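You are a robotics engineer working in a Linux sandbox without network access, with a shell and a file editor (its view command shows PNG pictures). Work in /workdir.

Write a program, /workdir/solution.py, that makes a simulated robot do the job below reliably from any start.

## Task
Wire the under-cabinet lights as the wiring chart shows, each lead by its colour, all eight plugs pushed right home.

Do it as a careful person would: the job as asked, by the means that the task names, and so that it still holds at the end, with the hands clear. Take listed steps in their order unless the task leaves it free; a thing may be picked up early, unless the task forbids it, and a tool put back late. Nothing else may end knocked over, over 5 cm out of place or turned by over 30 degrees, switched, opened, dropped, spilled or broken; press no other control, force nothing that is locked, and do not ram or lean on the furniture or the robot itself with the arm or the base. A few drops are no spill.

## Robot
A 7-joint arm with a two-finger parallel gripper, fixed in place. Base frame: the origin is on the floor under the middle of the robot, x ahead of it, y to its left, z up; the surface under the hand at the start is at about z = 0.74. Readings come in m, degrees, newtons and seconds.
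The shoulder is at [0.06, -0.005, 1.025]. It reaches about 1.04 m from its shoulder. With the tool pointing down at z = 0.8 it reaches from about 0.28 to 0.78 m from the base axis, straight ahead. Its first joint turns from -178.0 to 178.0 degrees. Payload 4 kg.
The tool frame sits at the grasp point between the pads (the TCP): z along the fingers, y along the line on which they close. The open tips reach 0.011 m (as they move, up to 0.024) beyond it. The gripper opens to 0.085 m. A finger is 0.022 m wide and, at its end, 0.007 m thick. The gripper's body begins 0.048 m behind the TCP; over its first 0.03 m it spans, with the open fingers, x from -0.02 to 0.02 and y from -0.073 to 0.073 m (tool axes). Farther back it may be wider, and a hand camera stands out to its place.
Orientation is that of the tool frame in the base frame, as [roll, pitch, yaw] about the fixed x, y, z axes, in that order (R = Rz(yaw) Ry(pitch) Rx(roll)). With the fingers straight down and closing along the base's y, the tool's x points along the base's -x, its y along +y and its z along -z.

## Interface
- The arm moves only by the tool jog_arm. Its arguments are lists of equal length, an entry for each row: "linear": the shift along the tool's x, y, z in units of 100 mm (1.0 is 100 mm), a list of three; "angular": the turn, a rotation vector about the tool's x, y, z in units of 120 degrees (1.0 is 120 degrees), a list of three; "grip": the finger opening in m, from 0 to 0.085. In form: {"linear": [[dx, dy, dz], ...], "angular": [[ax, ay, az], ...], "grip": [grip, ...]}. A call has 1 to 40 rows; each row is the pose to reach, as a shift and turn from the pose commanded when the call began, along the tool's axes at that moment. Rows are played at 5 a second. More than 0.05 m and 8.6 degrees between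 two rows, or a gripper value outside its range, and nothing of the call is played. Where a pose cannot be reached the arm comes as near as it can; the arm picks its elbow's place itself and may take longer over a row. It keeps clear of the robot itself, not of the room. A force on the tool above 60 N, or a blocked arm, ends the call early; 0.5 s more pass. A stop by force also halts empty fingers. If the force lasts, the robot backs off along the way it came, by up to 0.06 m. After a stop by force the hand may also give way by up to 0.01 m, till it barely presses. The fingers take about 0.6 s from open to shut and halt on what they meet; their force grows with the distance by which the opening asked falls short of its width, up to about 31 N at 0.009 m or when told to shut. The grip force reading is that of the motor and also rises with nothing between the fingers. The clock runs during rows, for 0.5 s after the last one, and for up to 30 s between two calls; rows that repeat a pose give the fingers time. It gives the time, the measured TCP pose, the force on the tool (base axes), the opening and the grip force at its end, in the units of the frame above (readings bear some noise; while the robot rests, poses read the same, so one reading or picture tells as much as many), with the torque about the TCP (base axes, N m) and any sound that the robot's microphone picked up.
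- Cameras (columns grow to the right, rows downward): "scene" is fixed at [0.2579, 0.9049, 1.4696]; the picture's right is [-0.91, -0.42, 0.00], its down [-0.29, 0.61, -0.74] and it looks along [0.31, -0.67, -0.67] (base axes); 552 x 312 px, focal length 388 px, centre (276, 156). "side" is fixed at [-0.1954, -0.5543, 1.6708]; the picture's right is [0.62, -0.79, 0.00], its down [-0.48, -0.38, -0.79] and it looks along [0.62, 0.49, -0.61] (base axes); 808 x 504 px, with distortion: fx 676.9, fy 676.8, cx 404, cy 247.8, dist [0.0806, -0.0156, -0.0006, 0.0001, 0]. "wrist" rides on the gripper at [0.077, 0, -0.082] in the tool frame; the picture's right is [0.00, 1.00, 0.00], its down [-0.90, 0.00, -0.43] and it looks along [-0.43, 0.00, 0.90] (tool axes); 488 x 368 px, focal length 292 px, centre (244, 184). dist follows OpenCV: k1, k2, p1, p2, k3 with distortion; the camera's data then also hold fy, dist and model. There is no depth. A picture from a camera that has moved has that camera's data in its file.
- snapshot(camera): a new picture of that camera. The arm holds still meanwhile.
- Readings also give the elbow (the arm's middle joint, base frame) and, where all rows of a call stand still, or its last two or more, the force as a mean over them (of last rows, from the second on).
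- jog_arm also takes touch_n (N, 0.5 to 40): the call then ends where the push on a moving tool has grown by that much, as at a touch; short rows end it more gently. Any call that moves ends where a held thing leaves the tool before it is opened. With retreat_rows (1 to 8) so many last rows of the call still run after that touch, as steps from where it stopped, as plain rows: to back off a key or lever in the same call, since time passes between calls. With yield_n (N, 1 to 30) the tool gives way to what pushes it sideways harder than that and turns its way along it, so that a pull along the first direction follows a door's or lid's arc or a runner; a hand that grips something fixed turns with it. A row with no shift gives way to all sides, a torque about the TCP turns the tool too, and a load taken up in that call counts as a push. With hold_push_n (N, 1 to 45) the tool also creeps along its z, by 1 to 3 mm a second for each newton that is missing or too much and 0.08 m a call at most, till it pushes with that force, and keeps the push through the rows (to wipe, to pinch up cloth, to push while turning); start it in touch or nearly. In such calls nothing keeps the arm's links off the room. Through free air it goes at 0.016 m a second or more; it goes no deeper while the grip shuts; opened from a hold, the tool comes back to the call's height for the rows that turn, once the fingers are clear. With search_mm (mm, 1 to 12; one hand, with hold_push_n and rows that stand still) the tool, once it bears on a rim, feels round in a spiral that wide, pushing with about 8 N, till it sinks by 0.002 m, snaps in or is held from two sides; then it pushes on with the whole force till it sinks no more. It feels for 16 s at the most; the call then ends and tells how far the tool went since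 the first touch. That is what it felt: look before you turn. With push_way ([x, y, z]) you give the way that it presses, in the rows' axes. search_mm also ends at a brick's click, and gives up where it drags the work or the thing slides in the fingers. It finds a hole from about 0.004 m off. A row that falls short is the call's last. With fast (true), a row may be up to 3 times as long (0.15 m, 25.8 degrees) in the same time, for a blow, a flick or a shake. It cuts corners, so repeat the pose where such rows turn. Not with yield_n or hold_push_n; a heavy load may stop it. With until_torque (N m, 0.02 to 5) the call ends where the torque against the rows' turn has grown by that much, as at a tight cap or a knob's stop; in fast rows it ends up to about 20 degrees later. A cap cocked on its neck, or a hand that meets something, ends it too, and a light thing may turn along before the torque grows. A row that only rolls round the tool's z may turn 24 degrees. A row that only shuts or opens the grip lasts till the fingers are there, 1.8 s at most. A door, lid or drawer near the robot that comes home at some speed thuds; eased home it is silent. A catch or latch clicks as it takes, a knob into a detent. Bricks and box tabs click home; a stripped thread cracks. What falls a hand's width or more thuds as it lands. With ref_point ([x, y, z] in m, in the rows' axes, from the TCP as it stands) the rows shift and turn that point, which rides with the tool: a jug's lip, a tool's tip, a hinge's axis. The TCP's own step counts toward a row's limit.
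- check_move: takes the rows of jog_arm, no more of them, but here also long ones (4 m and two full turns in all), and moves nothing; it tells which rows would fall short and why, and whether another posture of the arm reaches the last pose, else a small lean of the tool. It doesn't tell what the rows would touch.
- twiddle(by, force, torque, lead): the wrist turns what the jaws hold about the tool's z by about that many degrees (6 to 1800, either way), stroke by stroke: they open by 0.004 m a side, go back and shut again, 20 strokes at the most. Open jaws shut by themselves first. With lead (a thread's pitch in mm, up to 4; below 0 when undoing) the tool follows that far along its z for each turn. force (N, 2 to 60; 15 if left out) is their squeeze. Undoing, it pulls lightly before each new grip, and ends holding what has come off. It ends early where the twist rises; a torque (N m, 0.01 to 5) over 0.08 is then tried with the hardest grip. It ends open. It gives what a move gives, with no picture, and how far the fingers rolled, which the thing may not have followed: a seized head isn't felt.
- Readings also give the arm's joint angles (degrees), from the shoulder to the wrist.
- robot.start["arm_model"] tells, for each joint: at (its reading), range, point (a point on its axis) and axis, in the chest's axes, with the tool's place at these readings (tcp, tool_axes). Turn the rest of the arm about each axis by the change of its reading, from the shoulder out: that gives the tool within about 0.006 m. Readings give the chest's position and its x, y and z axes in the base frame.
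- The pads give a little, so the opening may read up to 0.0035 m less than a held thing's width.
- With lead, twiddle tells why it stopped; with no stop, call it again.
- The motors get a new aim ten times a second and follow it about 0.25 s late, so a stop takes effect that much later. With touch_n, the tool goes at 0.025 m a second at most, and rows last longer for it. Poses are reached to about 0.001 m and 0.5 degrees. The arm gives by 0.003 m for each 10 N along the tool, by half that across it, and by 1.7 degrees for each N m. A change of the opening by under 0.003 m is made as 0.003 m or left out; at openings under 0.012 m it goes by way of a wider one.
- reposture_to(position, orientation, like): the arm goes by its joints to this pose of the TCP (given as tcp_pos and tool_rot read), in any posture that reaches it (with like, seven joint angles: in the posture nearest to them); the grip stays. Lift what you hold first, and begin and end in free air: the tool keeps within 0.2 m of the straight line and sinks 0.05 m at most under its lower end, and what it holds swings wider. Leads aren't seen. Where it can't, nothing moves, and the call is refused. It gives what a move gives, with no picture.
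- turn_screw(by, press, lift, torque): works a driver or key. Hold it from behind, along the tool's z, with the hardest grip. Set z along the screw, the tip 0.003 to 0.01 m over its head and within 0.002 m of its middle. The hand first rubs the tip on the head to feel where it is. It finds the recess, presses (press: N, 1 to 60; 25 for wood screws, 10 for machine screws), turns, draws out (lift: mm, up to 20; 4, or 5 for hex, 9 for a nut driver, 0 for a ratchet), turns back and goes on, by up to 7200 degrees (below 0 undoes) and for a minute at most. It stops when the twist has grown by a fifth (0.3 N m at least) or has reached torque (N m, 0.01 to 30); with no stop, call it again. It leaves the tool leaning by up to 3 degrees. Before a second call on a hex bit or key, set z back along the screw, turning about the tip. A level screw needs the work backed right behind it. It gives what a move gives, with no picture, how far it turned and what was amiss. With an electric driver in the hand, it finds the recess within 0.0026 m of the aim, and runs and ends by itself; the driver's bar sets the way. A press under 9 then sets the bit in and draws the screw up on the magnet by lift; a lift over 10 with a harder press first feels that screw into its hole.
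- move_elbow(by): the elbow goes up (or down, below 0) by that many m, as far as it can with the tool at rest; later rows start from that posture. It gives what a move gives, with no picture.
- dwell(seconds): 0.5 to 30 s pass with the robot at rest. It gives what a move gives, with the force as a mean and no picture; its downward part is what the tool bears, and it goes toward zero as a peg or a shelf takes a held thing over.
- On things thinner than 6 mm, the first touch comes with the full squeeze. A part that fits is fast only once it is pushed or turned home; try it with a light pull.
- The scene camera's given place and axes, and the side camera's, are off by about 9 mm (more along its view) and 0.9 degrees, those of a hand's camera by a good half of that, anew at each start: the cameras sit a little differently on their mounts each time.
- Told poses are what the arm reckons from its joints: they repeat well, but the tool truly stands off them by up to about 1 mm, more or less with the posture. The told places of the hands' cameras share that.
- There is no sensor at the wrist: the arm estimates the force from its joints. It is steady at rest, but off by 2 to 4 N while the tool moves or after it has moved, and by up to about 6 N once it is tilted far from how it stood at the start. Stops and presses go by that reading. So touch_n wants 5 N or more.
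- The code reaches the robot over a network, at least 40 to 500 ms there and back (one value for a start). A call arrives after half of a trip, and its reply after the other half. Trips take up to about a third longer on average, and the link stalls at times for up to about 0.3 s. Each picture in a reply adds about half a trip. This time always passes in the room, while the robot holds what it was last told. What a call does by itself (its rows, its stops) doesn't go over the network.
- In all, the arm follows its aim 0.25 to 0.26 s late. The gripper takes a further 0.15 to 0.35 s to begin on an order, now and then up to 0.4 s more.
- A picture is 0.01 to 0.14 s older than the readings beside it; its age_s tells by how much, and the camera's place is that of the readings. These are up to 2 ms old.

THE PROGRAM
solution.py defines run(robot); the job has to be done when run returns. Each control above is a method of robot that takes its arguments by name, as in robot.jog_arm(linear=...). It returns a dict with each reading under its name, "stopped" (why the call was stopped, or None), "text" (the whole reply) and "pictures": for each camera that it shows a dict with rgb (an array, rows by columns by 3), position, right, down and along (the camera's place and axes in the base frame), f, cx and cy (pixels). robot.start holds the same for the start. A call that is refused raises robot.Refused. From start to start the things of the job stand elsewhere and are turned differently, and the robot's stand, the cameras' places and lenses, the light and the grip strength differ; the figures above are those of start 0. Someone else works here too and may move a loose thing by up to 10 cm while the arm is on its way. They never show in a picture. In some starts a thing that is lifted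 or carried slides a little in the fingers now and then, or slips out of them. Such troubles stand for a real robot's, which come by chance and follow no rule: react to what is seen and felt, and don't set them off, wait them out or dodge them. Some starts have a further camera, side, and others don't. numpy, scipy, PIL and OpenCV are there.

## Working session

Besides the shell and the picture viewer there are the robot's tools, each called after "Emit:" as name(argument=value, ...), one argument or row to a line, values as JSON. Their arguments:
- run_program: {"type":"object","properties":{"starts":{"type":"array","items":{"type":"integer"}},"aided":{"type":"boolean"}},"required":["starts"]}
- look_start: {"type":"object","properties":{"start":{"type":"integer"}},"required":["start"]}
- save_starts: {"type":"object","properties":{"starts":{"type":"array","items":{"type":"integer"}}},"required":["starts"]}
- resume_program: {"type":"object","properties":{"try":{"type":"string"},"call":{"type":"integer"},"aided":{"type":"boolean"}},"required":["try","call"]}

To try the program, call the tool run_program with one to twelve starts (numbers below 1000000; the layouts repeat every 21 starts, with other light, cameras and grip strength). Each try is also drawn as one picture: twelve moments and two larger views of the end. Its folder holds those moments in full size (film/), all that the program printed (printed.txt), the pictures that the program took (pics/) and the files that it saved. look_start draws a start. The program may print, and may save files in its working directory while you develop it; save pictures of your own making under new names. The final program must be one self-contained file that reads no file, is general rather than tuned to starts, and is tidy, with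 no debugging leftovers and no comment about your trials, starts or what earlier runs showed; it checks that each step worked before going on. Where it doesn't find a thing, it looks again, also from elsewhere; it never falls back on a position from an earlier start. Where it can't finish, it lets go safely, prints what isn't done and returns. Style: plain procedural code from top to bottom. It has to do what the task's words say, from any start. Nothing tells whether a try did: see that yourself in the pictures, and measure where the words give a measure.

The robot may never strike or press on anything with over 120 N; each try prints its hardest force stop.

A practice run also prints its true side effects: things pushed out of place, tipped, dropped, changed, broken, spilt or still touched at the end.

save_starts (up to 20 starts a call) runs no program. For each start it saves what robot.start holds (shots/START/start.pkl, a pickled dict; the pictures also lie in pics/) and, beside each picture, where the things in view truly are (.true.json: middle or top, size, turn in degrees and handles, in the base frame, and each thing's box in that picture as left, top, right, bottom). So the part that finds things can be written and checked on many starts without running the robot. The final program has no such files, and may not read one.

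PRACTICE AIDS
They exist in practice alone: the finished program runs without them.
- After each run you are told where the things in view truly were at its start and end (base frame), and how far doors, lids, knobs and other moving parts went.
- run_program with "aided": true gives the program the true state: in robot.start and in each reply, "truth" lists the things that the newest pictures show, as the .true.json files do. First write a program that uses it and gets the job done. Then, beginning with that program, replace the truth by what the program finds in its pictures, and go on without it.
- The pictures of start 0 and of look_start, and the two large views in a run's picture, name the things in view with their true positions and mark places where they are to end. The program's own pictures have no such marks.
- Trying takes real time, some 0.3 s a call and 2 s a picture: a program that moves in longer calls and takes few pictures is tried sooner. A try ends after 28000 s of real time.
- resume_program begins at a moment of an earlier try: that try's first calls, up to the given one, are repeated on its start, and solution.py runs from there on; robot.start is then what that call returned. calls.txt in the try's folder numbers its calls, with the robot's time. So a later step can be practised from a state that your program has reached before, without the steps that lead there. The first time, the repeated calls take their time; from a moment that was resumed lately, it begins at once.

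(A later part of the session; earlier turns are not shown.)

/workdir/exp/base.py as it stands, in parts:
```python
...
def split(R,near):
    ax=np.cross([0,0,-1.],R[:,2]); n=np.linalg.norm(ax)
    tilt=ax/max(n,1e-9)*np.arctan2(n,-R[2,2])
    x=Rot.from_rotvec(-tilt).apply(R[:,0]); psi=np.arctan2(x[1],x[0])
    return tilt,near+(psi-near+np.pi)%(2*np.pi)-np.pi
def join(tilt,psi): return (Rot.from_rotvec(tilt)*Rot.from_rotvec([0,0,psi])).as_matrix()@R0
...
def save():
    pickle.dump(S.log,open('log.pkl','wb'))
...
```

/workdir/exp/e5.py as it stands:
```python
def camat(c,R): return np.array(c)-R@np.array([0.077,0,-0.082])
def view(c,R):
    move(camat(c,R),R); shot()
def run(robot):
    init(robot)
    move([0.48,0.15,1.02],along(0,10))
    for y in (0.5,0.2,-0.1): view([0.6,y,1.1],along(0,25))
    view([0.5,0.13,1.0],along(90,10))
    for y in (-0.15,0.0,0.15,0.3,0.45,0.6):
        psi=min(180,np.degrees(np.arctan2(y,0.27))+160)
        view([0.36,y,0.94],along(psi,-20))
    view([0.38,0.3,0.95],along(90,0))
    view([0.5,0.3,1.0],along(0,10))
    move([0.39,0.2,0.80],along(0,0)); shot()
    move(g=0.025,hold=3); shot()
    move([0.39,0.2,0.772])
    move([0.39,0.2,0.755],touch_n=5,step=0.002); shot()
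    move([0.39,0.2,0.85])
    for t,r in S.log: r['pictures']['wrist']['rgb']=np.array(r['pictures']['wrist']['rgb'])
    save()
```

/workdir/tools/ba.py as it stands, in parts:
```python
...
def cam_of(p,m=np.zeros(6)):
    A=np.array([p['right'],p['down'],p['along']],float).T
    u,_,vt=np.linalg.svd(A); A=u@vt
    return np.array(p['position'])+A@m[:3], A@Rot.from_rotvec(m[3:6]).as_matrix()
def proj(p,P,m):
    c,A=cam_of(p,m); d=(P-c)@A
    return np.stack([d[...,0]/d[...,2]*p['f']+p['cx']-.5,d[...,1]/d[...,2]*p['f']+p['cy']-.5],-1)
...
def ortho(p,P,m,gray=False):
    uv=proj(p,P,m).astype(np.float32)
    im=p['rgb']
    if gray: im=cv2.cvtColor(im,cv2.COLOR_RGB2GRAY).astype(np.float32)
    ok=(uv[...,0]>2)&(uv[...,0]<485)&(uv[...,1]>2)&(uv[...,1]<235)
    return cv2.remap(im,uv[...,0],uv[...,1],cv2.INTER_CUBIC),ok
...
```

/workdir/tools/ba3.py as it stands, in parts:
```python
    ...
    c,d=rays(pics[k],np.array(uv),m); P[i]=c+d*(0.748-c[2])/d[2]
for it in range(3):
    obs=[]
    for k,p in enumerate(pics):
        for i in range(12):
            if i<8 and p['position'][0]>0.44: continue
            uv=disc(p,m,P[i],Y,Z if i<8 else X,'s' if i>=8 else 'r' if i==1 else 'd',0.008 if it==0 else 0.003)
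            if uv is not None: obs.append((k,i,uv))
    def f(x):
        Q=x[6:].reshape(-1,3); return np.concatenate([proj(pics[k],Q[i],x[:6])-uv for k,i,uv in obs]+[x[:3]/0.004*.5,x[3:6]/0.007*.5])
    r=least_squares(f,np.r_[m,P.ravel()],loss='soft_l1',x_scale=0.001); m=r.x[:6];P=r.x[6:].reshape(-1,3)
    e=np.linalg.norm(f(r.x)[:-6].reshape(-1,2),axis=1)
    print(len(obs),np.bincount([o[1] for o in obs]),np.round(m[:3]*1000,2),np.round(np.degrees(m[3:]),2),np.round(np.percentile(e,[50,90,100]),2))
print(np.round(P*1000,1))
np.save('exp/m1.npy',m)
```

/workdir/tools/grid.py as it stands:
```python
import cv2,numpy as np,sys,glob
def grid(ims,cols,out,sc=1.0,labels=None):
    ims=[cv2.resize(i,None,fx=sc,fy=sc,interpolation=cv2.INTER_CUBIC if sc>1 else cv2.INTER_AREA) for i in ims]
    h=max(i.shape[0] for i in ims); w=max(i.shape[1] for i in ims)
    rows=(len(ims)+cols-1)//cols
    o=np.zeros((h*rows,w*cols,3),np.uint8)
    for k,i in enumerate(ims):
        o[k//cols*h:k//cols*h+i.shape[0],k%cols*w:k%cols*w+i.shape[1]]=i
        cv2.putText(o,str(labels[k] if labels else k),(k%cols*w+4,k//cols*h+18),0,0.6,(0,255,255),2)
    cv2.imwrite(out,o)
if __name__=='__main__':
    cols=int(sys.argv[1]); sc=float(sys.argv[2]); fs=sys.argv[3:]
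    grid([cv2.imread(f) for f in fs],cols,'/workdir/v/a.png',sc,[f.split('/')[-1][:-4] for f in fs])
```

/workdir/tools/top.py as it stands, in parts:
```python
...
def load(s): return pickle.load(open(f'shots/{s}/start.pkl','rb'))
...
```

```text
move [0.39 0.2  0.8 ] err [ 0.3 -0.4  0.3] [-0.1  0.1  0.1] F [1.4, 1.0, -0.2] open 0.0248 0.2 J [ 43  33  17 117 -17  32 -14] t 41.8
move [0.39  0.2   0.772] err [ 0.2 -0.8 -0.3] [-0.2  0.2  0.1] F [-0.7, 0.7, -1.9] open 0.0248 0.1 J [ 42  37  15 118 -19  28 -12] t 42.8
move [0.39  0.2   0.755] err [ 0.9 -0.3  8.8] [-0.1  0.1  0.1] F [-1.3, 0.6, 0.3] open 0.0248 0.0 J [ 41  38  14 118 -20  26 -12] t 44.6
   >> stopped in row 6: the force on the tool changed by as much as was asked; the commanded pose now lies on the row's line, as far along as the tool got
move [0.39 0.2  0.85] err [-0.6 -0.2  0.6] [ 0. -0.  0.] F [-0.4, -0.5, -1.3] open 0.0248 0.1 J [ 46  27  20 115 -13  41 -18] t 46.2

start 18: the program ran to its end; ended at 49 s after 34 calls; force stops 0; side effects: none; picture: runs/008_start18/film.png
truly, at the start (base frame, m): black lead middle [0.704, 0.299, 0.745]; black plug middle [0.753, 0.485, 0.747], turned 180.0 degrees; black plug middle [0.654, 0.114, 0.747], turned -124.0 degrees; red lead middle [0.623, 0.247, 0.749]; red plug middle [0.612, 0.493, 0.747], turned -78.0 degrees; red plug middle [0.625, 0.002, 0.749], turned -100.0 degrees; blue lead middle [0.702, 0.365, 0.743]; blue plug middle [0.69, 0.656, 0.747], turned -71.0 degrees; blue plug middle [0.72, 0.073, 0.747], turned -137.0 degrees; white lead middle [0.644, 0.044, 0.743]; white plug middle [0.639, 0.302, 0.747], turned -122.0 degrees; white plug middle [0.67, -0.214, 0.747], turned -94.0 degrees
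truly, at the end (base frame, m): black lead middle [0.704, 0.299, 0.745]; black plug middle [0.753, 0.485, 0.747], turned 180.0 degrees; black plug middle [0.654, 0.114, 0.747], turned -124.0 degrees; red lead middle [0.623, 0.247, 0.749]; red plug middle [0.612, 0.493, 0.747], turned -78.0 degrees; red plug middle [0.625, 0.002, 0.749], turned -100.0 degrees; blue lead middle [0.702, 0.365, 0.743]; blue plug middle [0.69, 0.656, 0.747], turned -71.0 degrees; blue plug middle [0.72, 0.073, 0.747], turned -137.0 degrees; white lead middle [0.644, 0.044, 0.743]; white plug middle [0.639, 0.302, 0.747], turned -122.0 degrees; white plug middle [0.67, -0.214, 0.747], turned -94.0 degrees
1] err [ 0.4 -0.7 -1. ] [-0.1 -0.1 -0.2] F [-0.2, -0.9, -1.3] open 0.0853 0.0 J [ 67  50  39  50 -12  68 -42] t 9.2
move [0.5649 0.2    0.9931] err [-1.1 -0.2  0.2] [ 0.2 -0.1 -0. ] F [-1.7, -0.8, -2.4] open 0.0853 0.0 J [ 56  22  39  99  -8  40 -17] t 11.8
move [ 0.5649 -0.1     0.9931] err [-0.1 -0.2 -0.6] [ 0.1 -0.2 -0.1] F [-1.6, -2.6, -1.8] open 0.0853 0.1 J [  9  17  31 105 -27  39  37] t 14.4
move [0.5    0.0684 0.9059] err [-0.6 -0.4 -0.7] [-0.   0.1  0. ] F [0.8, -1.1, 0.7] open 0.0853 0.1 J [  7  27   7 101 -17  54 100] t 17.9
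move [ 0.4258 -0.2258  0.8893] err [ 0.  -0.4 -0.4] [0.2 0.1 0.2] F [-1.7, -1.1, -0.6] open 0.0853 0.0 J [-18  18  10 123  10  21 150] t 20.5
move [ 0.4543 -0.0343  0.8893] err [ 0.1  0.  -0.3] [-0.1  0.  -0. ] F [-0.7, -1.6, -3.6] open 0.0853 0.1 J [  4  15   4 129  18  19 144] t 22.7
move [0.4604 0.15   0.8893] err [ 0.4 -1.4  0.1] [-0.   0.2 -0. ] F [-2.2, -1.6, -2.1] open 0.0853 0.0 J [ 27  18   0 122  22  23 134] t 25.4
move [0.4604 0.3    0.8893] err [ 0.2 -0.6 -0.3] [ 0.1 -0.  -0.1] F [-3.0, -2.4, -2.3] open 0.0853 0.1 J [ 47  27   2 107  23  34 117] t 27.3
move [0.4604 0.45   0.8893] err [ 0.1 -0.1 -0.3] [-0.1  0.  -0.1] F [-1.8, -4.9, -2.2] open 0.0853 0.1 J [ 57  40   1  82  21  49 111] t 29.0
move [0.4604 0.6    0.8893] err [ 1.2 -0.9  0.3] [ 0.1 -0.  -0.1] F [-0.3, -1.0, -0.8] open 0.0853 0.0 J [ 63  59  -1  43  20  70 111] t 31.6
move [0.38  0.223 0.868] err [-0.2  0.1 -0.5] [ 0.2 -0.1 -0. ] F [0.9, 0.5, 0.5] open 0.0853 0.1 J [ 44  25  13 113  -8  43  64] t 35.9
move [0.4384 0.3    0.9059] err [0.4 0.2 0. ] [ 0.1 -0.1  0.1] F [-1.1, -1.1, -1.5] open 0.0853 0.1 J [ 71  31  42 101 -20  48 -22] t 39.6
move [0.39 0.2  0.8 ] err [-0.7  0.1 -0.5] [ 0.2  0.1 -0. ] F [1.2, -2.7, -1.5] open 0.0853 0.0 J [ 52  35  29 118 -30  35  -2] t 41.6
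move [0.39 0.2  0.8 ] err [ 0.   0.2 -0.8] [ 0.2  0.1 -0. ] F [1.5, -1.9, 0.8] open 0.0248 0.0 J [ 52  35  29 118 -30  35  -2] t 44.0
move [0.39  0.2   0.772] err [-0.1  0.5 -0.8] [ 0.2  0.1 -0. ] F [0.3, -1.4, 2.3] open 0.0248 0.1 J [ 50  38  27 119 -34  31   2] t 45.1
move [0.39  0.2   0.755] err [0.2 0.  9. ] [ 0.1  0.1 -0. ] F [0.3, -0.9, 0.2] open 0.0248 0.1 J [ 50  39  26 119 -35  30   3] t 47.2
   >> stopped in row 7: the force on the tool changed by as much as was asked; the commanded pose now lies on the row's line, as far along as the tool got
move [0.39 0.2  0.85] err [0.3 0.2 0.4] [ 0.2 -0.1 -0. ] F [0.0, -2.3, -1.9] open 0.0248 0.0 J [ 56  29  35 115 -24  43  -6] t 48.8

start 20: the program ran to its end; ended at 45 s after 34 calls; force stops 0; side effects: none; picture: runs/008_start20/film.png
truly, at the start (base frame, m): black lead middle [0.649, 0.178, 0.744]; black plug middle [0.638, 0.37, 0.747], turned -15.0 degrees; black plug middle [0.661, -0.014, 0.749], turned -177.0 degrees; red lead middle [0.673, -0.028, 0.743]; red plug middle [0.692, 0.224, 0.747], turned -118.0 degrees; red plug middle [0.654, -0.279, 0.747], turned -141.0 degrees; blue lead middle [0.73, 0.192, 0.743]; blue plug middle [0.732, 0.485, 0.747], turned -87.0 degrees; blue plug middle [0.727, -0.101, 0.747], turned -116.0 degrees; white lead middle [0.653, 0.071, 0.744]; white plug middle [0.681, 0.332, 0.747], turned -180.0 degrees; white plug middle [0.632, -0.191, 0.747], turned -85.0 degrees
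truly, at the end (base frame, m): black lead middle [0.649, 0.178, 0.744]; black plug middle [0.638, 0.37, 0.747], turned -15.0 degrees; black plug middle [0.661, -0.014, 0.749], turned -177.0 degrees; red lead middle [0.673, -0.028, 0.743]; red plug middle [0.692, 0.224, 0.747], turned -118.0 degrees; red plug middle [0.654, -0.279, 0.747], turned -141.0 degrees; blue lead middle [0.73, 0.192, 0.743]; blue plug middle [0.732, 0.485, 0.747], turned -87.0 degrees; blue plug middle [0.727, -0.101, 0.747], turned -116.0 degrees; white lead middle [0.653, 0.071, 0.744]; white plug middle [0.681, 0.332, 0.747], turned -180.0 degrees; white plug middle [0.632, -0.191, 0.747], turned -85.0 degrees
move [0.5649 0.5    0.9931] err [ 0.   0.  -0.1] [-0.1 -0.1 -0.1] F [0.1, -3.5, 3.0] open 0.0853 0.0 J [ 57  48  10  48  13  69 -54] t 8.8
move [0.5649 0.2    0.9931] err [-0.1  0.3  0.3] [ 0.1 -0.2  0. ] F [-0.8, 0.1, 2.1] open 0.0853 0.0 J [ 35  20   9  98  12  40 -34] t 12.0
move [ 0.5649 -0.1     0.9931] err [0.3 0.4 0.1] [ 0.3 -0.1  0.1] F [-1.2, -0.7, 2.6] open 0.0853 0.0 J [-12  16   4 104 -13  37  25] t 14.4
move [0.5    0.0684 0.9059] err [-0.3 -0.6 -0.1] [-0.  -0.1 -0.2] F [-3.4, 0.8, 2.0] open 0.0853 0.2 J [-12  28 -20 100   0  52  85] t 18.6
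move [ 0.4258 -0.2258  0.8893] err [-0.3  0.4  0.5] [-0.1 -0.1  0.1] F [1.3, -0.1, 2.2] open 0.0853 0.0 J [-36  19 -12 122  31  24 129] t 21.1
move [ 0.4543 -0.0343  0.8893] err [0.2 0.3 0.7] [-0.2  0.2  0.1] F [-0.7, -1.1, 1.7] open 0.0853 0.1 J [-18  16 -22 128  37  23 125] t 23.0
move [0.4604 0.15   0.8893] err [-0.4  0.4  0. ] [-0.2 -0.1  0. ] F [0.5, -1.4, 2.3] open 0.0853 0.0 J [  7  21 -25 122  43  28 114] t 24.8
move [0.4604 0.3    0.8893] err [0.1 0.1 0.2] [-0.2 -0.1 -0.2] F [-0.1, -1.1, 3.2] open 0.0853 0.2 J [ 28  30 -25 106  44  42  99] t 26.4
move [0.4604 0.45   0.8893] err [ 0.3 -0.5 -0.3] [-0.3 -0.1 -0.2] F [0.1, -0.2, 2.5] open 0.0853 0.1 J [ 42  43 -26  81  43  56  96] t 28.0
move [0.4604 0.6    0.8893] err [ 0.4 -0.1 -0.5] [-0.3 -0.1 -0.1] F [0.7, -1.3, 2.1] open 0.0853 0.0 J [ 56  61 -25  41  42  76 103] t 29.7
move [0.38  0.223 0.868] err [0.  0.1 0.7] [ 0.1 -0.1 -0. ] F [0.3, 1.5, 3.1] open 0.0853 0.0 J [ 22  26 -18 112  11  44  44] t 33.1
move [0.4384 0.3    0.9059] err [-0.4  0.5  0.7] [ 0.1 -0.  -0.2] F [1.1, 0.2, 0.4] open 0.0853 0.0 J [ 50  27  11 100   2  46 -42] t 36.5
move [0.39 0.2  0.8 ] err [-0.6 -0.3  0.2] [0.1 0.1 0.1] F [-1.3, 0.4, 1.8] open 0.0853 0.0 J [ 34  32   5 117  -5  31 -26] t 38.1
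move [0.39 0.2  0.8 ] err [ 0.3 -0.2  0.8] [ 0.1  0.1 -0. ] F [-1.1, 0.3, 2.3] open 0.0256 0.1 J [ 34  32   4 117  -5  31 -26] t 40.5
move [0.39  0.2   0.772] err [ 0.3 -0.1  0.7] [ 0.1  0.2 -0. ] F [-0.8, -0.5, 3.7] open 0.0256 0.0 J [ 34  36   4 118  -6  26 -26] t 41.5
move [0.39  0.2   0.755] err [0.4 0.  8.9] [ 0.1  0.1 -0. ] F [-1.1, 0.5, 4.4] open 0.0256 0.0 J [ 34  37   4 118  -6  25 -25] t 43.7
   >> stopped in row 8: the force on the tool changed by as much as was asked; the commanded pose now lies on the row's line, as far along as the tool got
move [0.39 0.2  0.85] err [-0.5  0.4  0.3] [ 0.1 -0.  -0. ] F [-2.0, 2.2, 2.1] open 0.0256 0.0 J [ 35  26   5 114  -4  40 -27] t 45.3
```

```bash
cd /workdir
python3 - <<'E'
import sys,pickle,cv2; sys.path.insert(0,'tools')
from grid import grid
ims=[]
for s in (3,7,8):
    L=pickle.load(open(f'runs/008_start{s}/log.pkl','rb'))
    ims+=[L[k][1]['pictures']['wrist']['rgb'][:,:,::-1].copy() for k in (0,1,2,6)]
grid(ims,4,'v/a.png',0.9)
E
```

```text
(no output)
```

View /workdir/v/a.png

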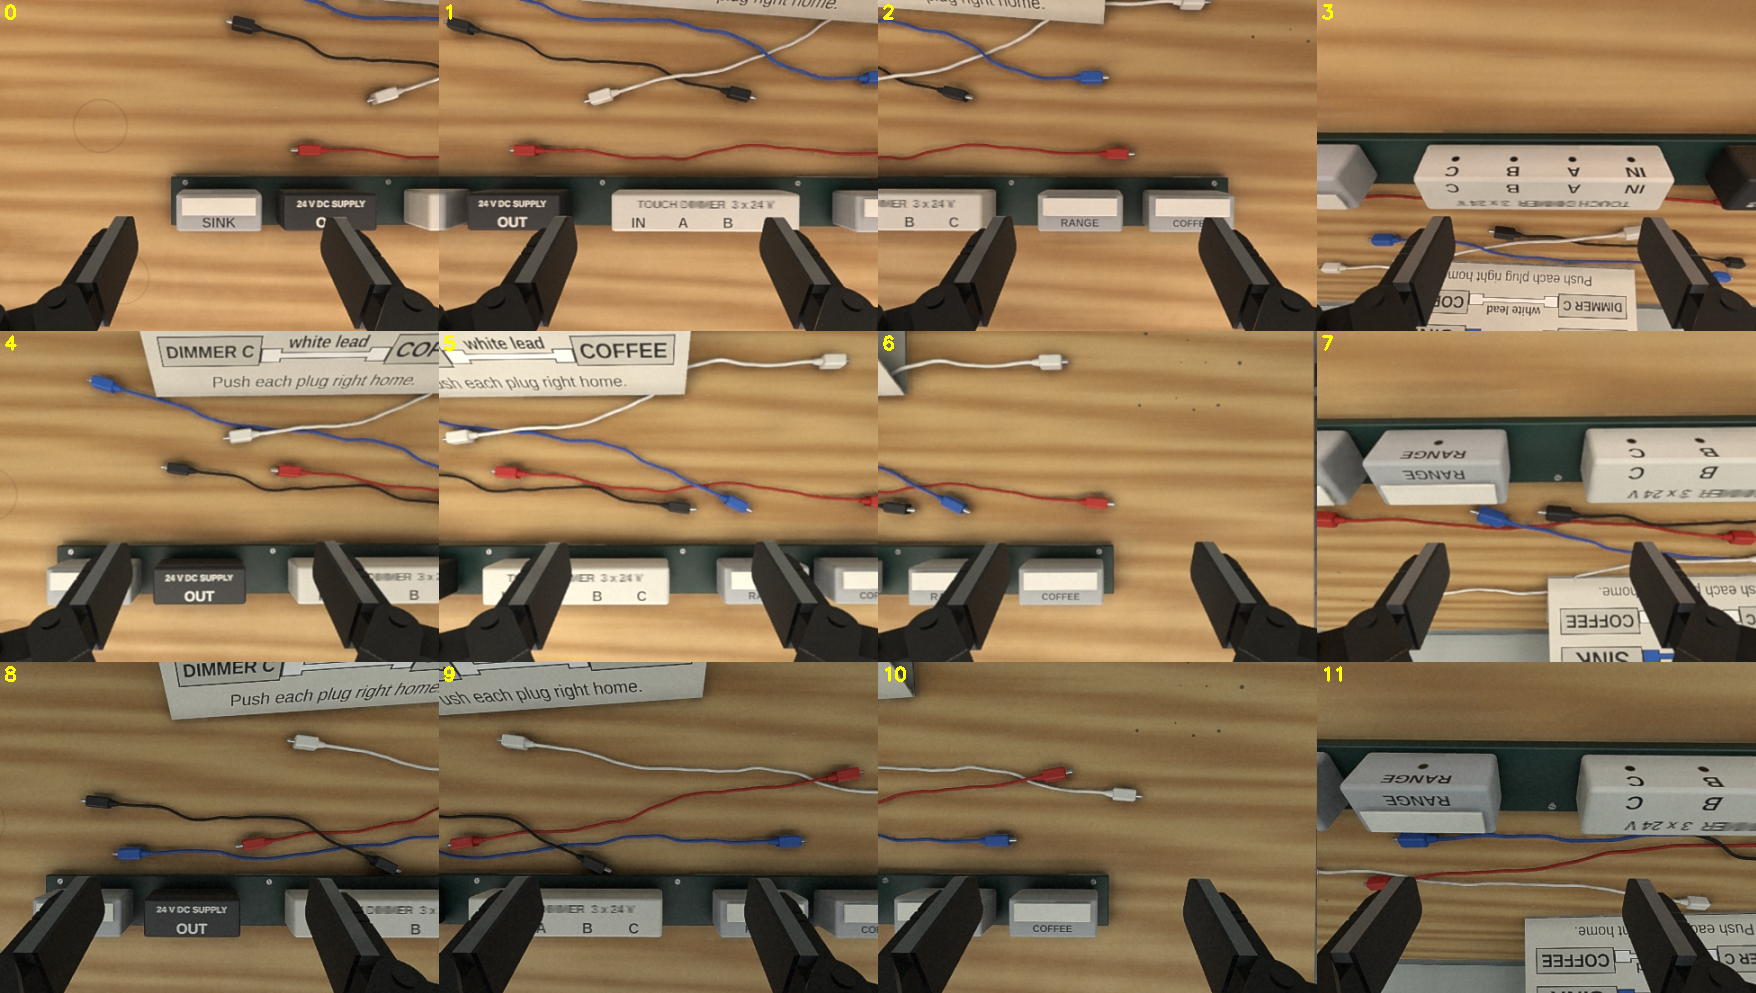

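```bash
cd /workdir; cat > tools/stat.py <<'E'
import sys; sys.path.insert(0,'tools')
from ba import *
import json
np.set_printoptions(linewidth=200,precision=2,suppress=True)
def truth(s):
    th={}
    for c in ['scene','side','wrist']:
        for t in json.load(open(f'shots/{s%21}/pics/000_{c}.true.json'))['things']:
            if 'plug' in t['name']: th[(t['name'].split()[0],tuple(t['centre']))]=t
    return sorted(th)
for s in (0,1,3,7,8,10,13,15,17,18,20):
    L=pickle.load(open(f'runs/008_start{s}/log.pkl','rb'))
    out={}
    for k in range(3):
        p=L[k][1]['pictures']['wrist']; im=cv2.GaussianBlur(p['rgb'].astype(np.float32),(0,0),0.8)+2
        F=np.stack([np.log(im[...,0]/im[...,1]),np.log(im[...,2]/im[...,1]),np.log(im[...,1])],-1)
        w=(F[...,0]>0.05)&(F[...,1]<-0.2)&(F[...,2]>4)
        med=np.median(F[w],0); out['wood']=med; out['sd']=F[w].std(0)
        g=(F[...,0]-med[0]<-0.45)&(F[...,1]-med[1]<0.6)&(F[...,2]-med[2]<-0.7); out['grn']=np.median(F[g],0)-med
        for n,c in truth(s):
            uv=proj(p,np.array(c)+[0,0,0.005],np.zeros(6))
            if 10<uv[0]<478 and 10<uv[1]<230:
                u,v=uv.round().astype(int); R=F[v-7:v+8,u-7:u+8].reshape(-1,3)-med
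                d=np.abs(R).sum(1); out[n[:3]]=np.median(R[d>np.percentile(d,70)],0)
    print(s,' '.join(f"{k}{out[k]}" for k in ('wood','sd','grn','red','blu','whi','bla') if k in out))
E
python3 tools/stat.py
```

```text
0 wood[ 0.23 -0.4   4.91] sd[0.06 0.04 0.16] grn[-0.49  0.27 -1.46] red[ 0.89  0.28 -0.87] blu[-0.72  0.98 -0.48] whi[-0.2   0.33  0.48] bla[-0.2   0.36 -0.98]
1 wood[ 0.21 -0.4   4.96] sd[0.05 0.04 0.16] grn[-0.51  0.27 -1.47] red[ 0.88  0.27 -0.9 ] blu[-0.64  0.93 -0.46] whi[-0.2   0.34  0.41] bla[-0.18  0.36 -0.8 ]
3 wood[ 0.29 -0.44  4.84] sd[0.05 0.04 0.18] grn[-0.48  0.28 -1.35] red[ 0.82  0.29 -0.86] blu[-0.74  1.   -0.43] whi[-0.21  0.34  0.47] bla[-0.2   0.37 -1.06]
7 wood[ 0.23 -0.43  4.97] sd[0.05 0.04 0.16] grn[-0.51  0.29 -1.09] red[ 0.81  0.28 -0.79] blu[-0.64  0.93 -0.57] whi[-0.2   0.34  0.38] bla[-0.19  0.37 -0.91]
8 wood[ 0.19 -0.4   4.71] sd[0.04 0.04 0.13] grn[-0.52  0.3  -1.48] red[ 0.93  0.29 -0.97] blu[-0.66  0.95 -0.52] whi[-0.21  0.34  0.45] bla[-0.21  0.33 -1.36]
10 wood[ 0.2  -0.38  4.91] sd[0.04 0.04 0.16] grn[-0.51  0.28 -1.41] red[ 0.83  0.28 -0.85] blu[-0.73  0.98 -0.43] whi[-0.2   0.34  0.48] bla[-0.19  0.36 -0.97]
13 wood[ 0.21 -0.39  4.97] sd[0.06 0.03 0.16] grn[-0.5  0.3 -1.4] red[ 0.84  0.28 -0.86] blu[-0.72  0.98 -0.42] whi[-0.2   0.33  0.44] bla[-0.21  0.38 -1.02]
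15 wood[ 0.23 -0.39  5.03] sd[0.07 0.04 0.19] grn[-0.48  0.27 -1.43] red[ 0.9   0.26 -1.03] blu[-0.75  0.98 -0.42] whi[-0.21  0.33  0.47] bla[-0.19  0.36 -1.04]
17 wood[ 0.26 -0.42  4.77] sd[0.05 0.04 0.17] grn[-0.5   0.27 -1.61] red[ 0.89  0.27 -0.89] blu[-0.7   0.97 -0.44] whi[-0.22  0.34  0.46] bla[-0.2   0.36 -1.02]
18 wood[ 0.18 -0.37  4.87] sd[0.04 0.04 0.17] grn[-0.51  0.28 -1.4 ] red[ 0.87  0.29 -0.94] blu[-0.75  0.99 -0.48] whi[-0.2   0.34  0.43] bla[ 0.39  0.31 -1.33]
20 wood[ 0.13 -0.36  4.88] sd[0.06 0.04 0.19] grn[-0.51  0.3  -1.38] red[ 0.91  0.27 -1.1 ] blu[-0.81  1.   -0.48] whi[-0.2   0.33  0.43] bla[-0.14  0.33 -1.03]
```

```bash
cd /workdir; cat > tools/cal.py <<'E'
import sys; sys.path.insert(0,'tools')
from ba import *
from scipy import ndimage as ndi
np.set_printoptions(linewidth=200,precision=2,suppress=True)
X,Y,Z=np.eye(3)
def pose_of(r): return np.array(r['tcp_pos'],float), Rot.from_euler('xyz', r['tool_rot'], degrees=True).as_matrix()
def tip(g): return 0.011-0.044+np.sqrt(0.0575**2-(0.037-(0.085-g)/2)**2)
def toolcam(L):
    cs=[];As=[]
    for t,r in L:
        p=r['pictures']['wrist']; q,R=pose_of(t); c,A=cam_of(p); cs.append(R.T@(c-q)); As.append(R.T@A)
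    A=np.mean(As,0); p=dict(p,position=np.mean(cs,0),right=A[:,0],down=A[:,1],along=A[:,2]); return p
def finger_pts(g):
    t=tip(g); s=np.linspace(0.2,0.8,6)[:,None]; out=[]
    for k in (-1,1):
        A,B,C,D=np.array([[.011,k*(g/2+.007),t],[.011,k*g/2,t],[-.011,k*g/2,t],[-.011,k*g/2,t-.03]])
        out+= [A+(B-A)*s,B+(C-B)*s,C+(D-C)*s]
    return np.vstack(out)
def sil(L):
    im=np.max([r['pictures']['wrist']['rgb'][...,0].astype(np.float32)-r['pictures']['wrist']['rgb'][...,2]*0.6 for t,r in L],0)
    big=cv2.resize(cv2.GaussianBlur(im,(0,0),0.6),None,fx=3,fy=3,interpolation=cv2.INTER_CUBIC)
    lo=np.percentile(im[300:],15); hi=np.median(im[200:300])
    m=ndi.binary_fill_holes(np.pad(big<(lo+hi)/2,((0,1),(0,0)),constant_values=True))[:-1]
    return (ndi.distance_transform_edt(~m)-ndi.distance_transform_edt(m))/3
def fres(tc,D,P,m):
    uv=(proj(tc,P,m)+0.5)*3-0.5
    return ndi.map_coordinates(D,uv.T[::-1],order=1,mode='nearest')
def disc(p,m,P,u,v,kind,R=0.008):
    res=0.0004; n=int(R/res); g=np.arange(-n-13,n+14)*res
    G=P+g[:,None,None]*v+g[None,:,None]*u
    uv=proj(p,G,m).astype(np.float32); c=proj(p,P,m)
    if not(10<c[0]<478 and 10<c[1]<(330 if abs(c[0]-244)<80 else 225)): return None
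    a=cv2.remap(cv2.cvtColor(p['rgb'],cv2.COLOR_RGB2GRAY).astype(np.float32),uv[...,0],uv[...,1],cv2.INTER_CUBIC)
    t=np.arange(-13,14)*res; r=np.hypot(t[:,None],t[None,:])
    T={'d':-1.0*(r<0.0035),'r':1.0*(abs(r-0.0037)<0.0005),'s':1.0*(r<0.0035)}[kind].astype(np.float32)
    s=cv2.matchTemplate(a,cv2.GaussianBlur(T,(0,0),1.3),cv2.TM_CCOEFF_NORMED)
    _,mx,_,(i,j)=cv2.minMaxLoc(s)
    if mx<(0.55 if kind=='r' else 0.75): return None
    return proj(p,P+(i-n)*res*u+(j-n)*res*v,m)
def rail(pics,m):
    xs=np.arange(0.4,0.7,0.001); ys=np.arange(-0.4,0.8,0.001)
    P=np.stack(np.broadcast_arrays(xs[:,None],ys[None,:],0.748),-1); G=0
    for p in pics:
        im,ok=ortho(p,P,m); im=cv2.GaussianBlur(im.astype(np.float32),(0,0),1.5)+2
        G=G|(ok&(im[...,1]>1.15*im[...,0])&(im[...,2]<1.2*im[...,1]))
    G=ndi.binary_opening(G,np.ones((4,12))); cols=np.where(G.any(0))[0]
    return np.median(xs[len(xs)-1-G[::-1,cols].argmax(0)]),ys[cols[0]],ys[cols[-1]]
if __name__=='__main__':
  for s in (0,1,3,7,8,10,13,15,17,18,20):
    L=pickle.load(open(f'runs/008_start{s}/log.pkl','rb')); pics=[r['pictures']['wrist'] for t,r in L]
    tc=toolcam(L); D=sil(L[:3]+L[10:13]); FP=finger_pts(L[0][0]['opening'])
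    prior=lambda m: np.r_[m[:3]/0.004,m[3:6]/0.006]*0.3
    r=least_squares(lambda m:np.r_[fres(tc,D,FP,m),prior(m)],np.zeros(6),x_scale=0.001,diff_step=None); mf=m=r.x
    xb,y0,y1=rail(pics[:3],m); yc=(y0+y1)/2
    P=np.array([[xb-0.062,yc+y/1000,0.776] for y in (355,225,78,26,-26,-78,-227,-357)]+[[xb-0.0075,yc+y/1000,0.756] for y in (400,130,-130,-400)])
    obs=[]
    for k,p in enumerate(pics[:12]):
        for i in range(12):
            if i<8 and (p['position'][0]>0.44 or abs(p['position'][1]-P[i,1])>0.13): continue
            uv=disc(p,m,P[i],Y,Z if i<8 else X,'s' if i>=8 else 'r' if i==1 else 'd',0.018 if i<8 else 0.008)
            if uv is not None: obs.append((k,i,uv))
    def f(x,w):
        Q=x[6:].reshape(-1,3); return np.concatenate([proj(pics[k],Q[i],x[:6])-uv for k,i,uv in obs]+[prior(x),(Q-P).ravel()*5,(Q-P)[:8,2]*2000*(1-w),w*fres(tc,D,FP,x[:6])])
    print(s,'rail',round(xb,3),round(yc,3),round(y1-y0,3),'finger',mf[:3]*1000,np.degrees(mf[3:]),'res',fres(tc,D,FP,mf).reshape(6,6).mean(1))
    for w in (0,1):
        r=least_squares(f,np.r_[m,P.ravel()],args=(w,),loss='soft_l1',x_scale=0.001); m2=r.x[:6];Q=r.x[6:].reshape(-1,3)
        print('    w',w,m2[:3]*1000,np.degrees(m2[3:]),'fres',fres(tc,D,FP,m2).reshape(6,6).mean(1),'z',np.median(Q[:8,2]).round(4),np.median(Q[8:,2]).round(4),'x',np.median(Q[:8,0]).round(4))
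    print('    y',(Q[:,1]-Q[2:6,1].mean())*1000,np.bincount([o[1] for o in obs]))
E
python3 tools/cal.py
```

```text
0 rail 0.597 0.187 0.815 finger [-1.9   5.65 -8.94] [ 3.31 -0.39  0.23] res [ 0.64 -1.11  1.35  0.57 -1.26  1.49]
    w 0 [-0.14 -0.26  0.11] [ 0.01 -0.01 -0.  ] fres [  4.33 -13.01  -9.64  -1.    -1.15   4.21] z 0.776 0.756 x 0.535
    w 1 [ -1.84  13.03 -10.95] [ 6.87 -0.42  0.22] fres [ 0.29 -0.62  1.19  0.21 -0.62  1.22] z 0.776 0.756 x 0.535
    y [ 350.28  220.28   73.28   21.28  -30.72  -63.83 -231.72 -361.72  395.28  125.28 -127.41 -404.72] [0 0 0 0 0 1 0 0 0 0 1]
numpy/_core/fromnumeric.py:3860: RuntimeWarning: Mean of empty slice.
  return _methods._mean(a, axis=axis, dtype=dtype,
numpy/_core/_methods.py:144: RuntimeWarning: invalid value encountered in scalar divide
  ret = ret.dtype.type(ret / rcount)
Traceback (most recent call last):
  File "/workdir/tools/cal.py", line 54, in <module>
    xb,y0,y1=rail(pics[:3],m); yc=(y0+y1)/2
             ~~~~^^^^^^^^^^^^
  File "/workdir/tools/cal.py", line 47, in rail
    return np.median(xs[len(xs)-1-G[::-1,cols].argmax(0)]),ys[cols[0]],ys[cols[-1]]
                                                              ~~~~^^^
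IndexError: index 0 is out of bounds for axis 0 with size 0
```

```bash
cd /workdir; cat > tools/t.py <<'E'
import sys; sys.path.insert(0,'tools')
from cal import *
from grid import grid
L=pickle.load(open('runs/008_start1/log.pkl','rb')); m=np.load('exp/m1.npy'); tc=toolcam(L); print(tc['position'],tc['right'],tc['down'],tc['along'])
ims=[]
for k,x0 in ((12,70),(13,170)):
    g=L[k][0]['opening']; im=L[k][1]['pictures']['wrist']['rgb'][220:368,x0:x0+150,::-1]
    im=(255*(cv2.resize(im,None,fx=5,fy=5,interpolation=cv2.INTER_CUBIC)/255.)**0.6).astype(np.uint8)
    for u,v in proj(tc,finger_pts(g),m): cv2.circle(im,(int((u+.5-x0)*5),int((v+.5-220)*5)),2,(0,0,255),-1)
    ims.append(im)
grid(ims,2,'v/a.png')
E
python3 tools/t.py
```

```text
[ 0.08 -0.   -0.08] [-0.  1. -0.] [-0.9  -0.   -0.43] [-0.43  0.    0.9 ]
```

View /workdir/v/a.png

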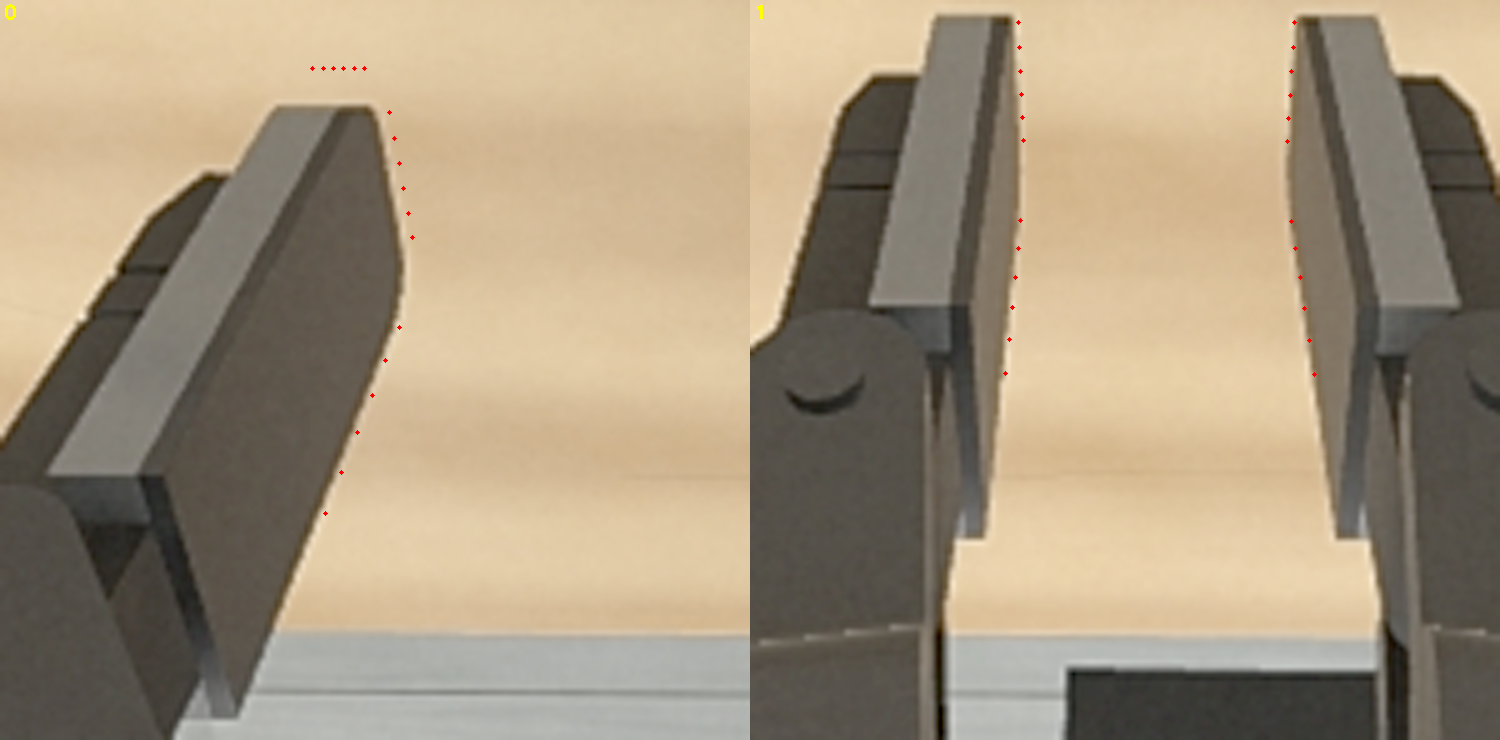

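```bash
cd /workdir; python3 - <<'E'
s=open('tools/cal.py').read()
s=s.replace("""        im,ok=ortho(p,P,m); im=cv2.GaussianBlur(im.astype(np.float32),(0,0),1.5)+2
""","""        im,ok=ortho(p,P,m); im=cv2.GaussianBlur(im.astype(np.float32),(0,0),1.5)+2
        w=p['rgb'][(p['rgb'][...,2]<0.8*p['rgb'][...,1])&(p['rgb'][...,1]>50)]; im=im/np.median(w,0)*[1.23,1,0.7]
""").replace("(im[...,2]<1.2*im[...,1])","(im[...,2]<1.15*im[...,1])")
s=s.replace("mf=m=r.x","mf=r.x; m=np.zeros(6)")
a=s.index("    obs=[]\n    for k,p in enumerate(pics[:12])")
s=s[:a]+'''    for it in range(3):
      obs=[]
      for k,p in enumerate(pics[:12]):
        for i in range(12):
            if i<8 and (p['position'][0]>0.44 or abs(p['position'][1]-P[i,1])>0.13): continue
            uv=disc(p,m,P[i],Y,Z if i<8 else X,'s' if i>=8 else 'r' if i==1 else 'd',(0.018 if i<8 else 0.012) if it==0 else 0.006)
            if uv is not None: obs.append((k,i,uv))
      def f(x):
        Q=x[6:].reshape(-1,3); return np.concatenate([proj(pics[k],Q[i],x[:6])-uv for k,i,uv in obs]+[prior(x),(Q-P).ravel()*5,(Q[:,2]-np.r_[[.776]*8,[.756]*4])*2000,(Q[:8,0]-Q[:8,0].mean())*1000,(Q[8:,0]-Q[8:,0].mean())*1000])
      r=least_squares(f,np.r_[m,P.ravel()],loss='soft_l1',x_scale=0.001); m=r.x[:6];P=Q=r.x[6:].reshape(-1,3)
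    e=np.linalg.norm(f(r.x)[:2*len(obs)].reshape(-1,2),axis=1)
    print(s,m[:3]*1000,np.degrees(m[3:]),'fres',fres(tc,D,FP,m).reshape(6,6).mean(1),'x',np.median(Q[:8,0]).round(4),(np.median(Q[8:,0])-np.median(Q[:8,0])).round(4),'e',np.percentile(e,[50,90,100]))
    print('    y',Q[2:6,1].mean().round(3),round(yc,3),(Q[:,1]-Q[2:6,1].mean())*1000,np.bincount([o[1] for o in obs]))
    np.save(f'exp/m{s}b.npy',m)
'''
open('tools/cal.py','w').write(s)
E
python3 tools/cal.py
```

```text
0 [ -8.52 -13.9   11.48] [ 1.58 -1.05  0.24] fres [ -6.2   15.9   25.87  -9.69 -24.23 -16.92] x 0.4895 0.1119 e [0.09 0.13 0.16]
    y 0.196 0.183 [ 341.15  211.15   77.17   50.11  -35.43  -91.85 -240.85 -364.82  407.12  134.15 -129.07 -382.03] [0 0 1 2 1 0 0 0 1 1 1 2]
numpy/_core/fromnumeric.py:3860: RuntimeWarning: Mean of empty slice.
  return _methods._mean(a, axis=axis, dtype=dtype,
numpy/_core/_methods.py:144: RuntimeWarning: invalid value encountered in scalar divide
  ret = ret.dtype.type(ret / rcount)
Traceback (most recent call last):
  File "/workdir/tools/cal.py", line 55, in <module>
    xb,y0,y1=rail(pics[:3],m); yc=(y0+y1)/2
             ~~~~^^^^^^^^^^^^
  File "/workdir/tools/cal.py", line 48, in rail
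    return np.median(xs[len(xs)-1-G[::-1,cols].argmax(0)]),ys[cols[0]],ys[cols[-1]]
                                                              ~~~~^^^
IndexError: index 0 is out of bounds for axis 0 with size 0
```

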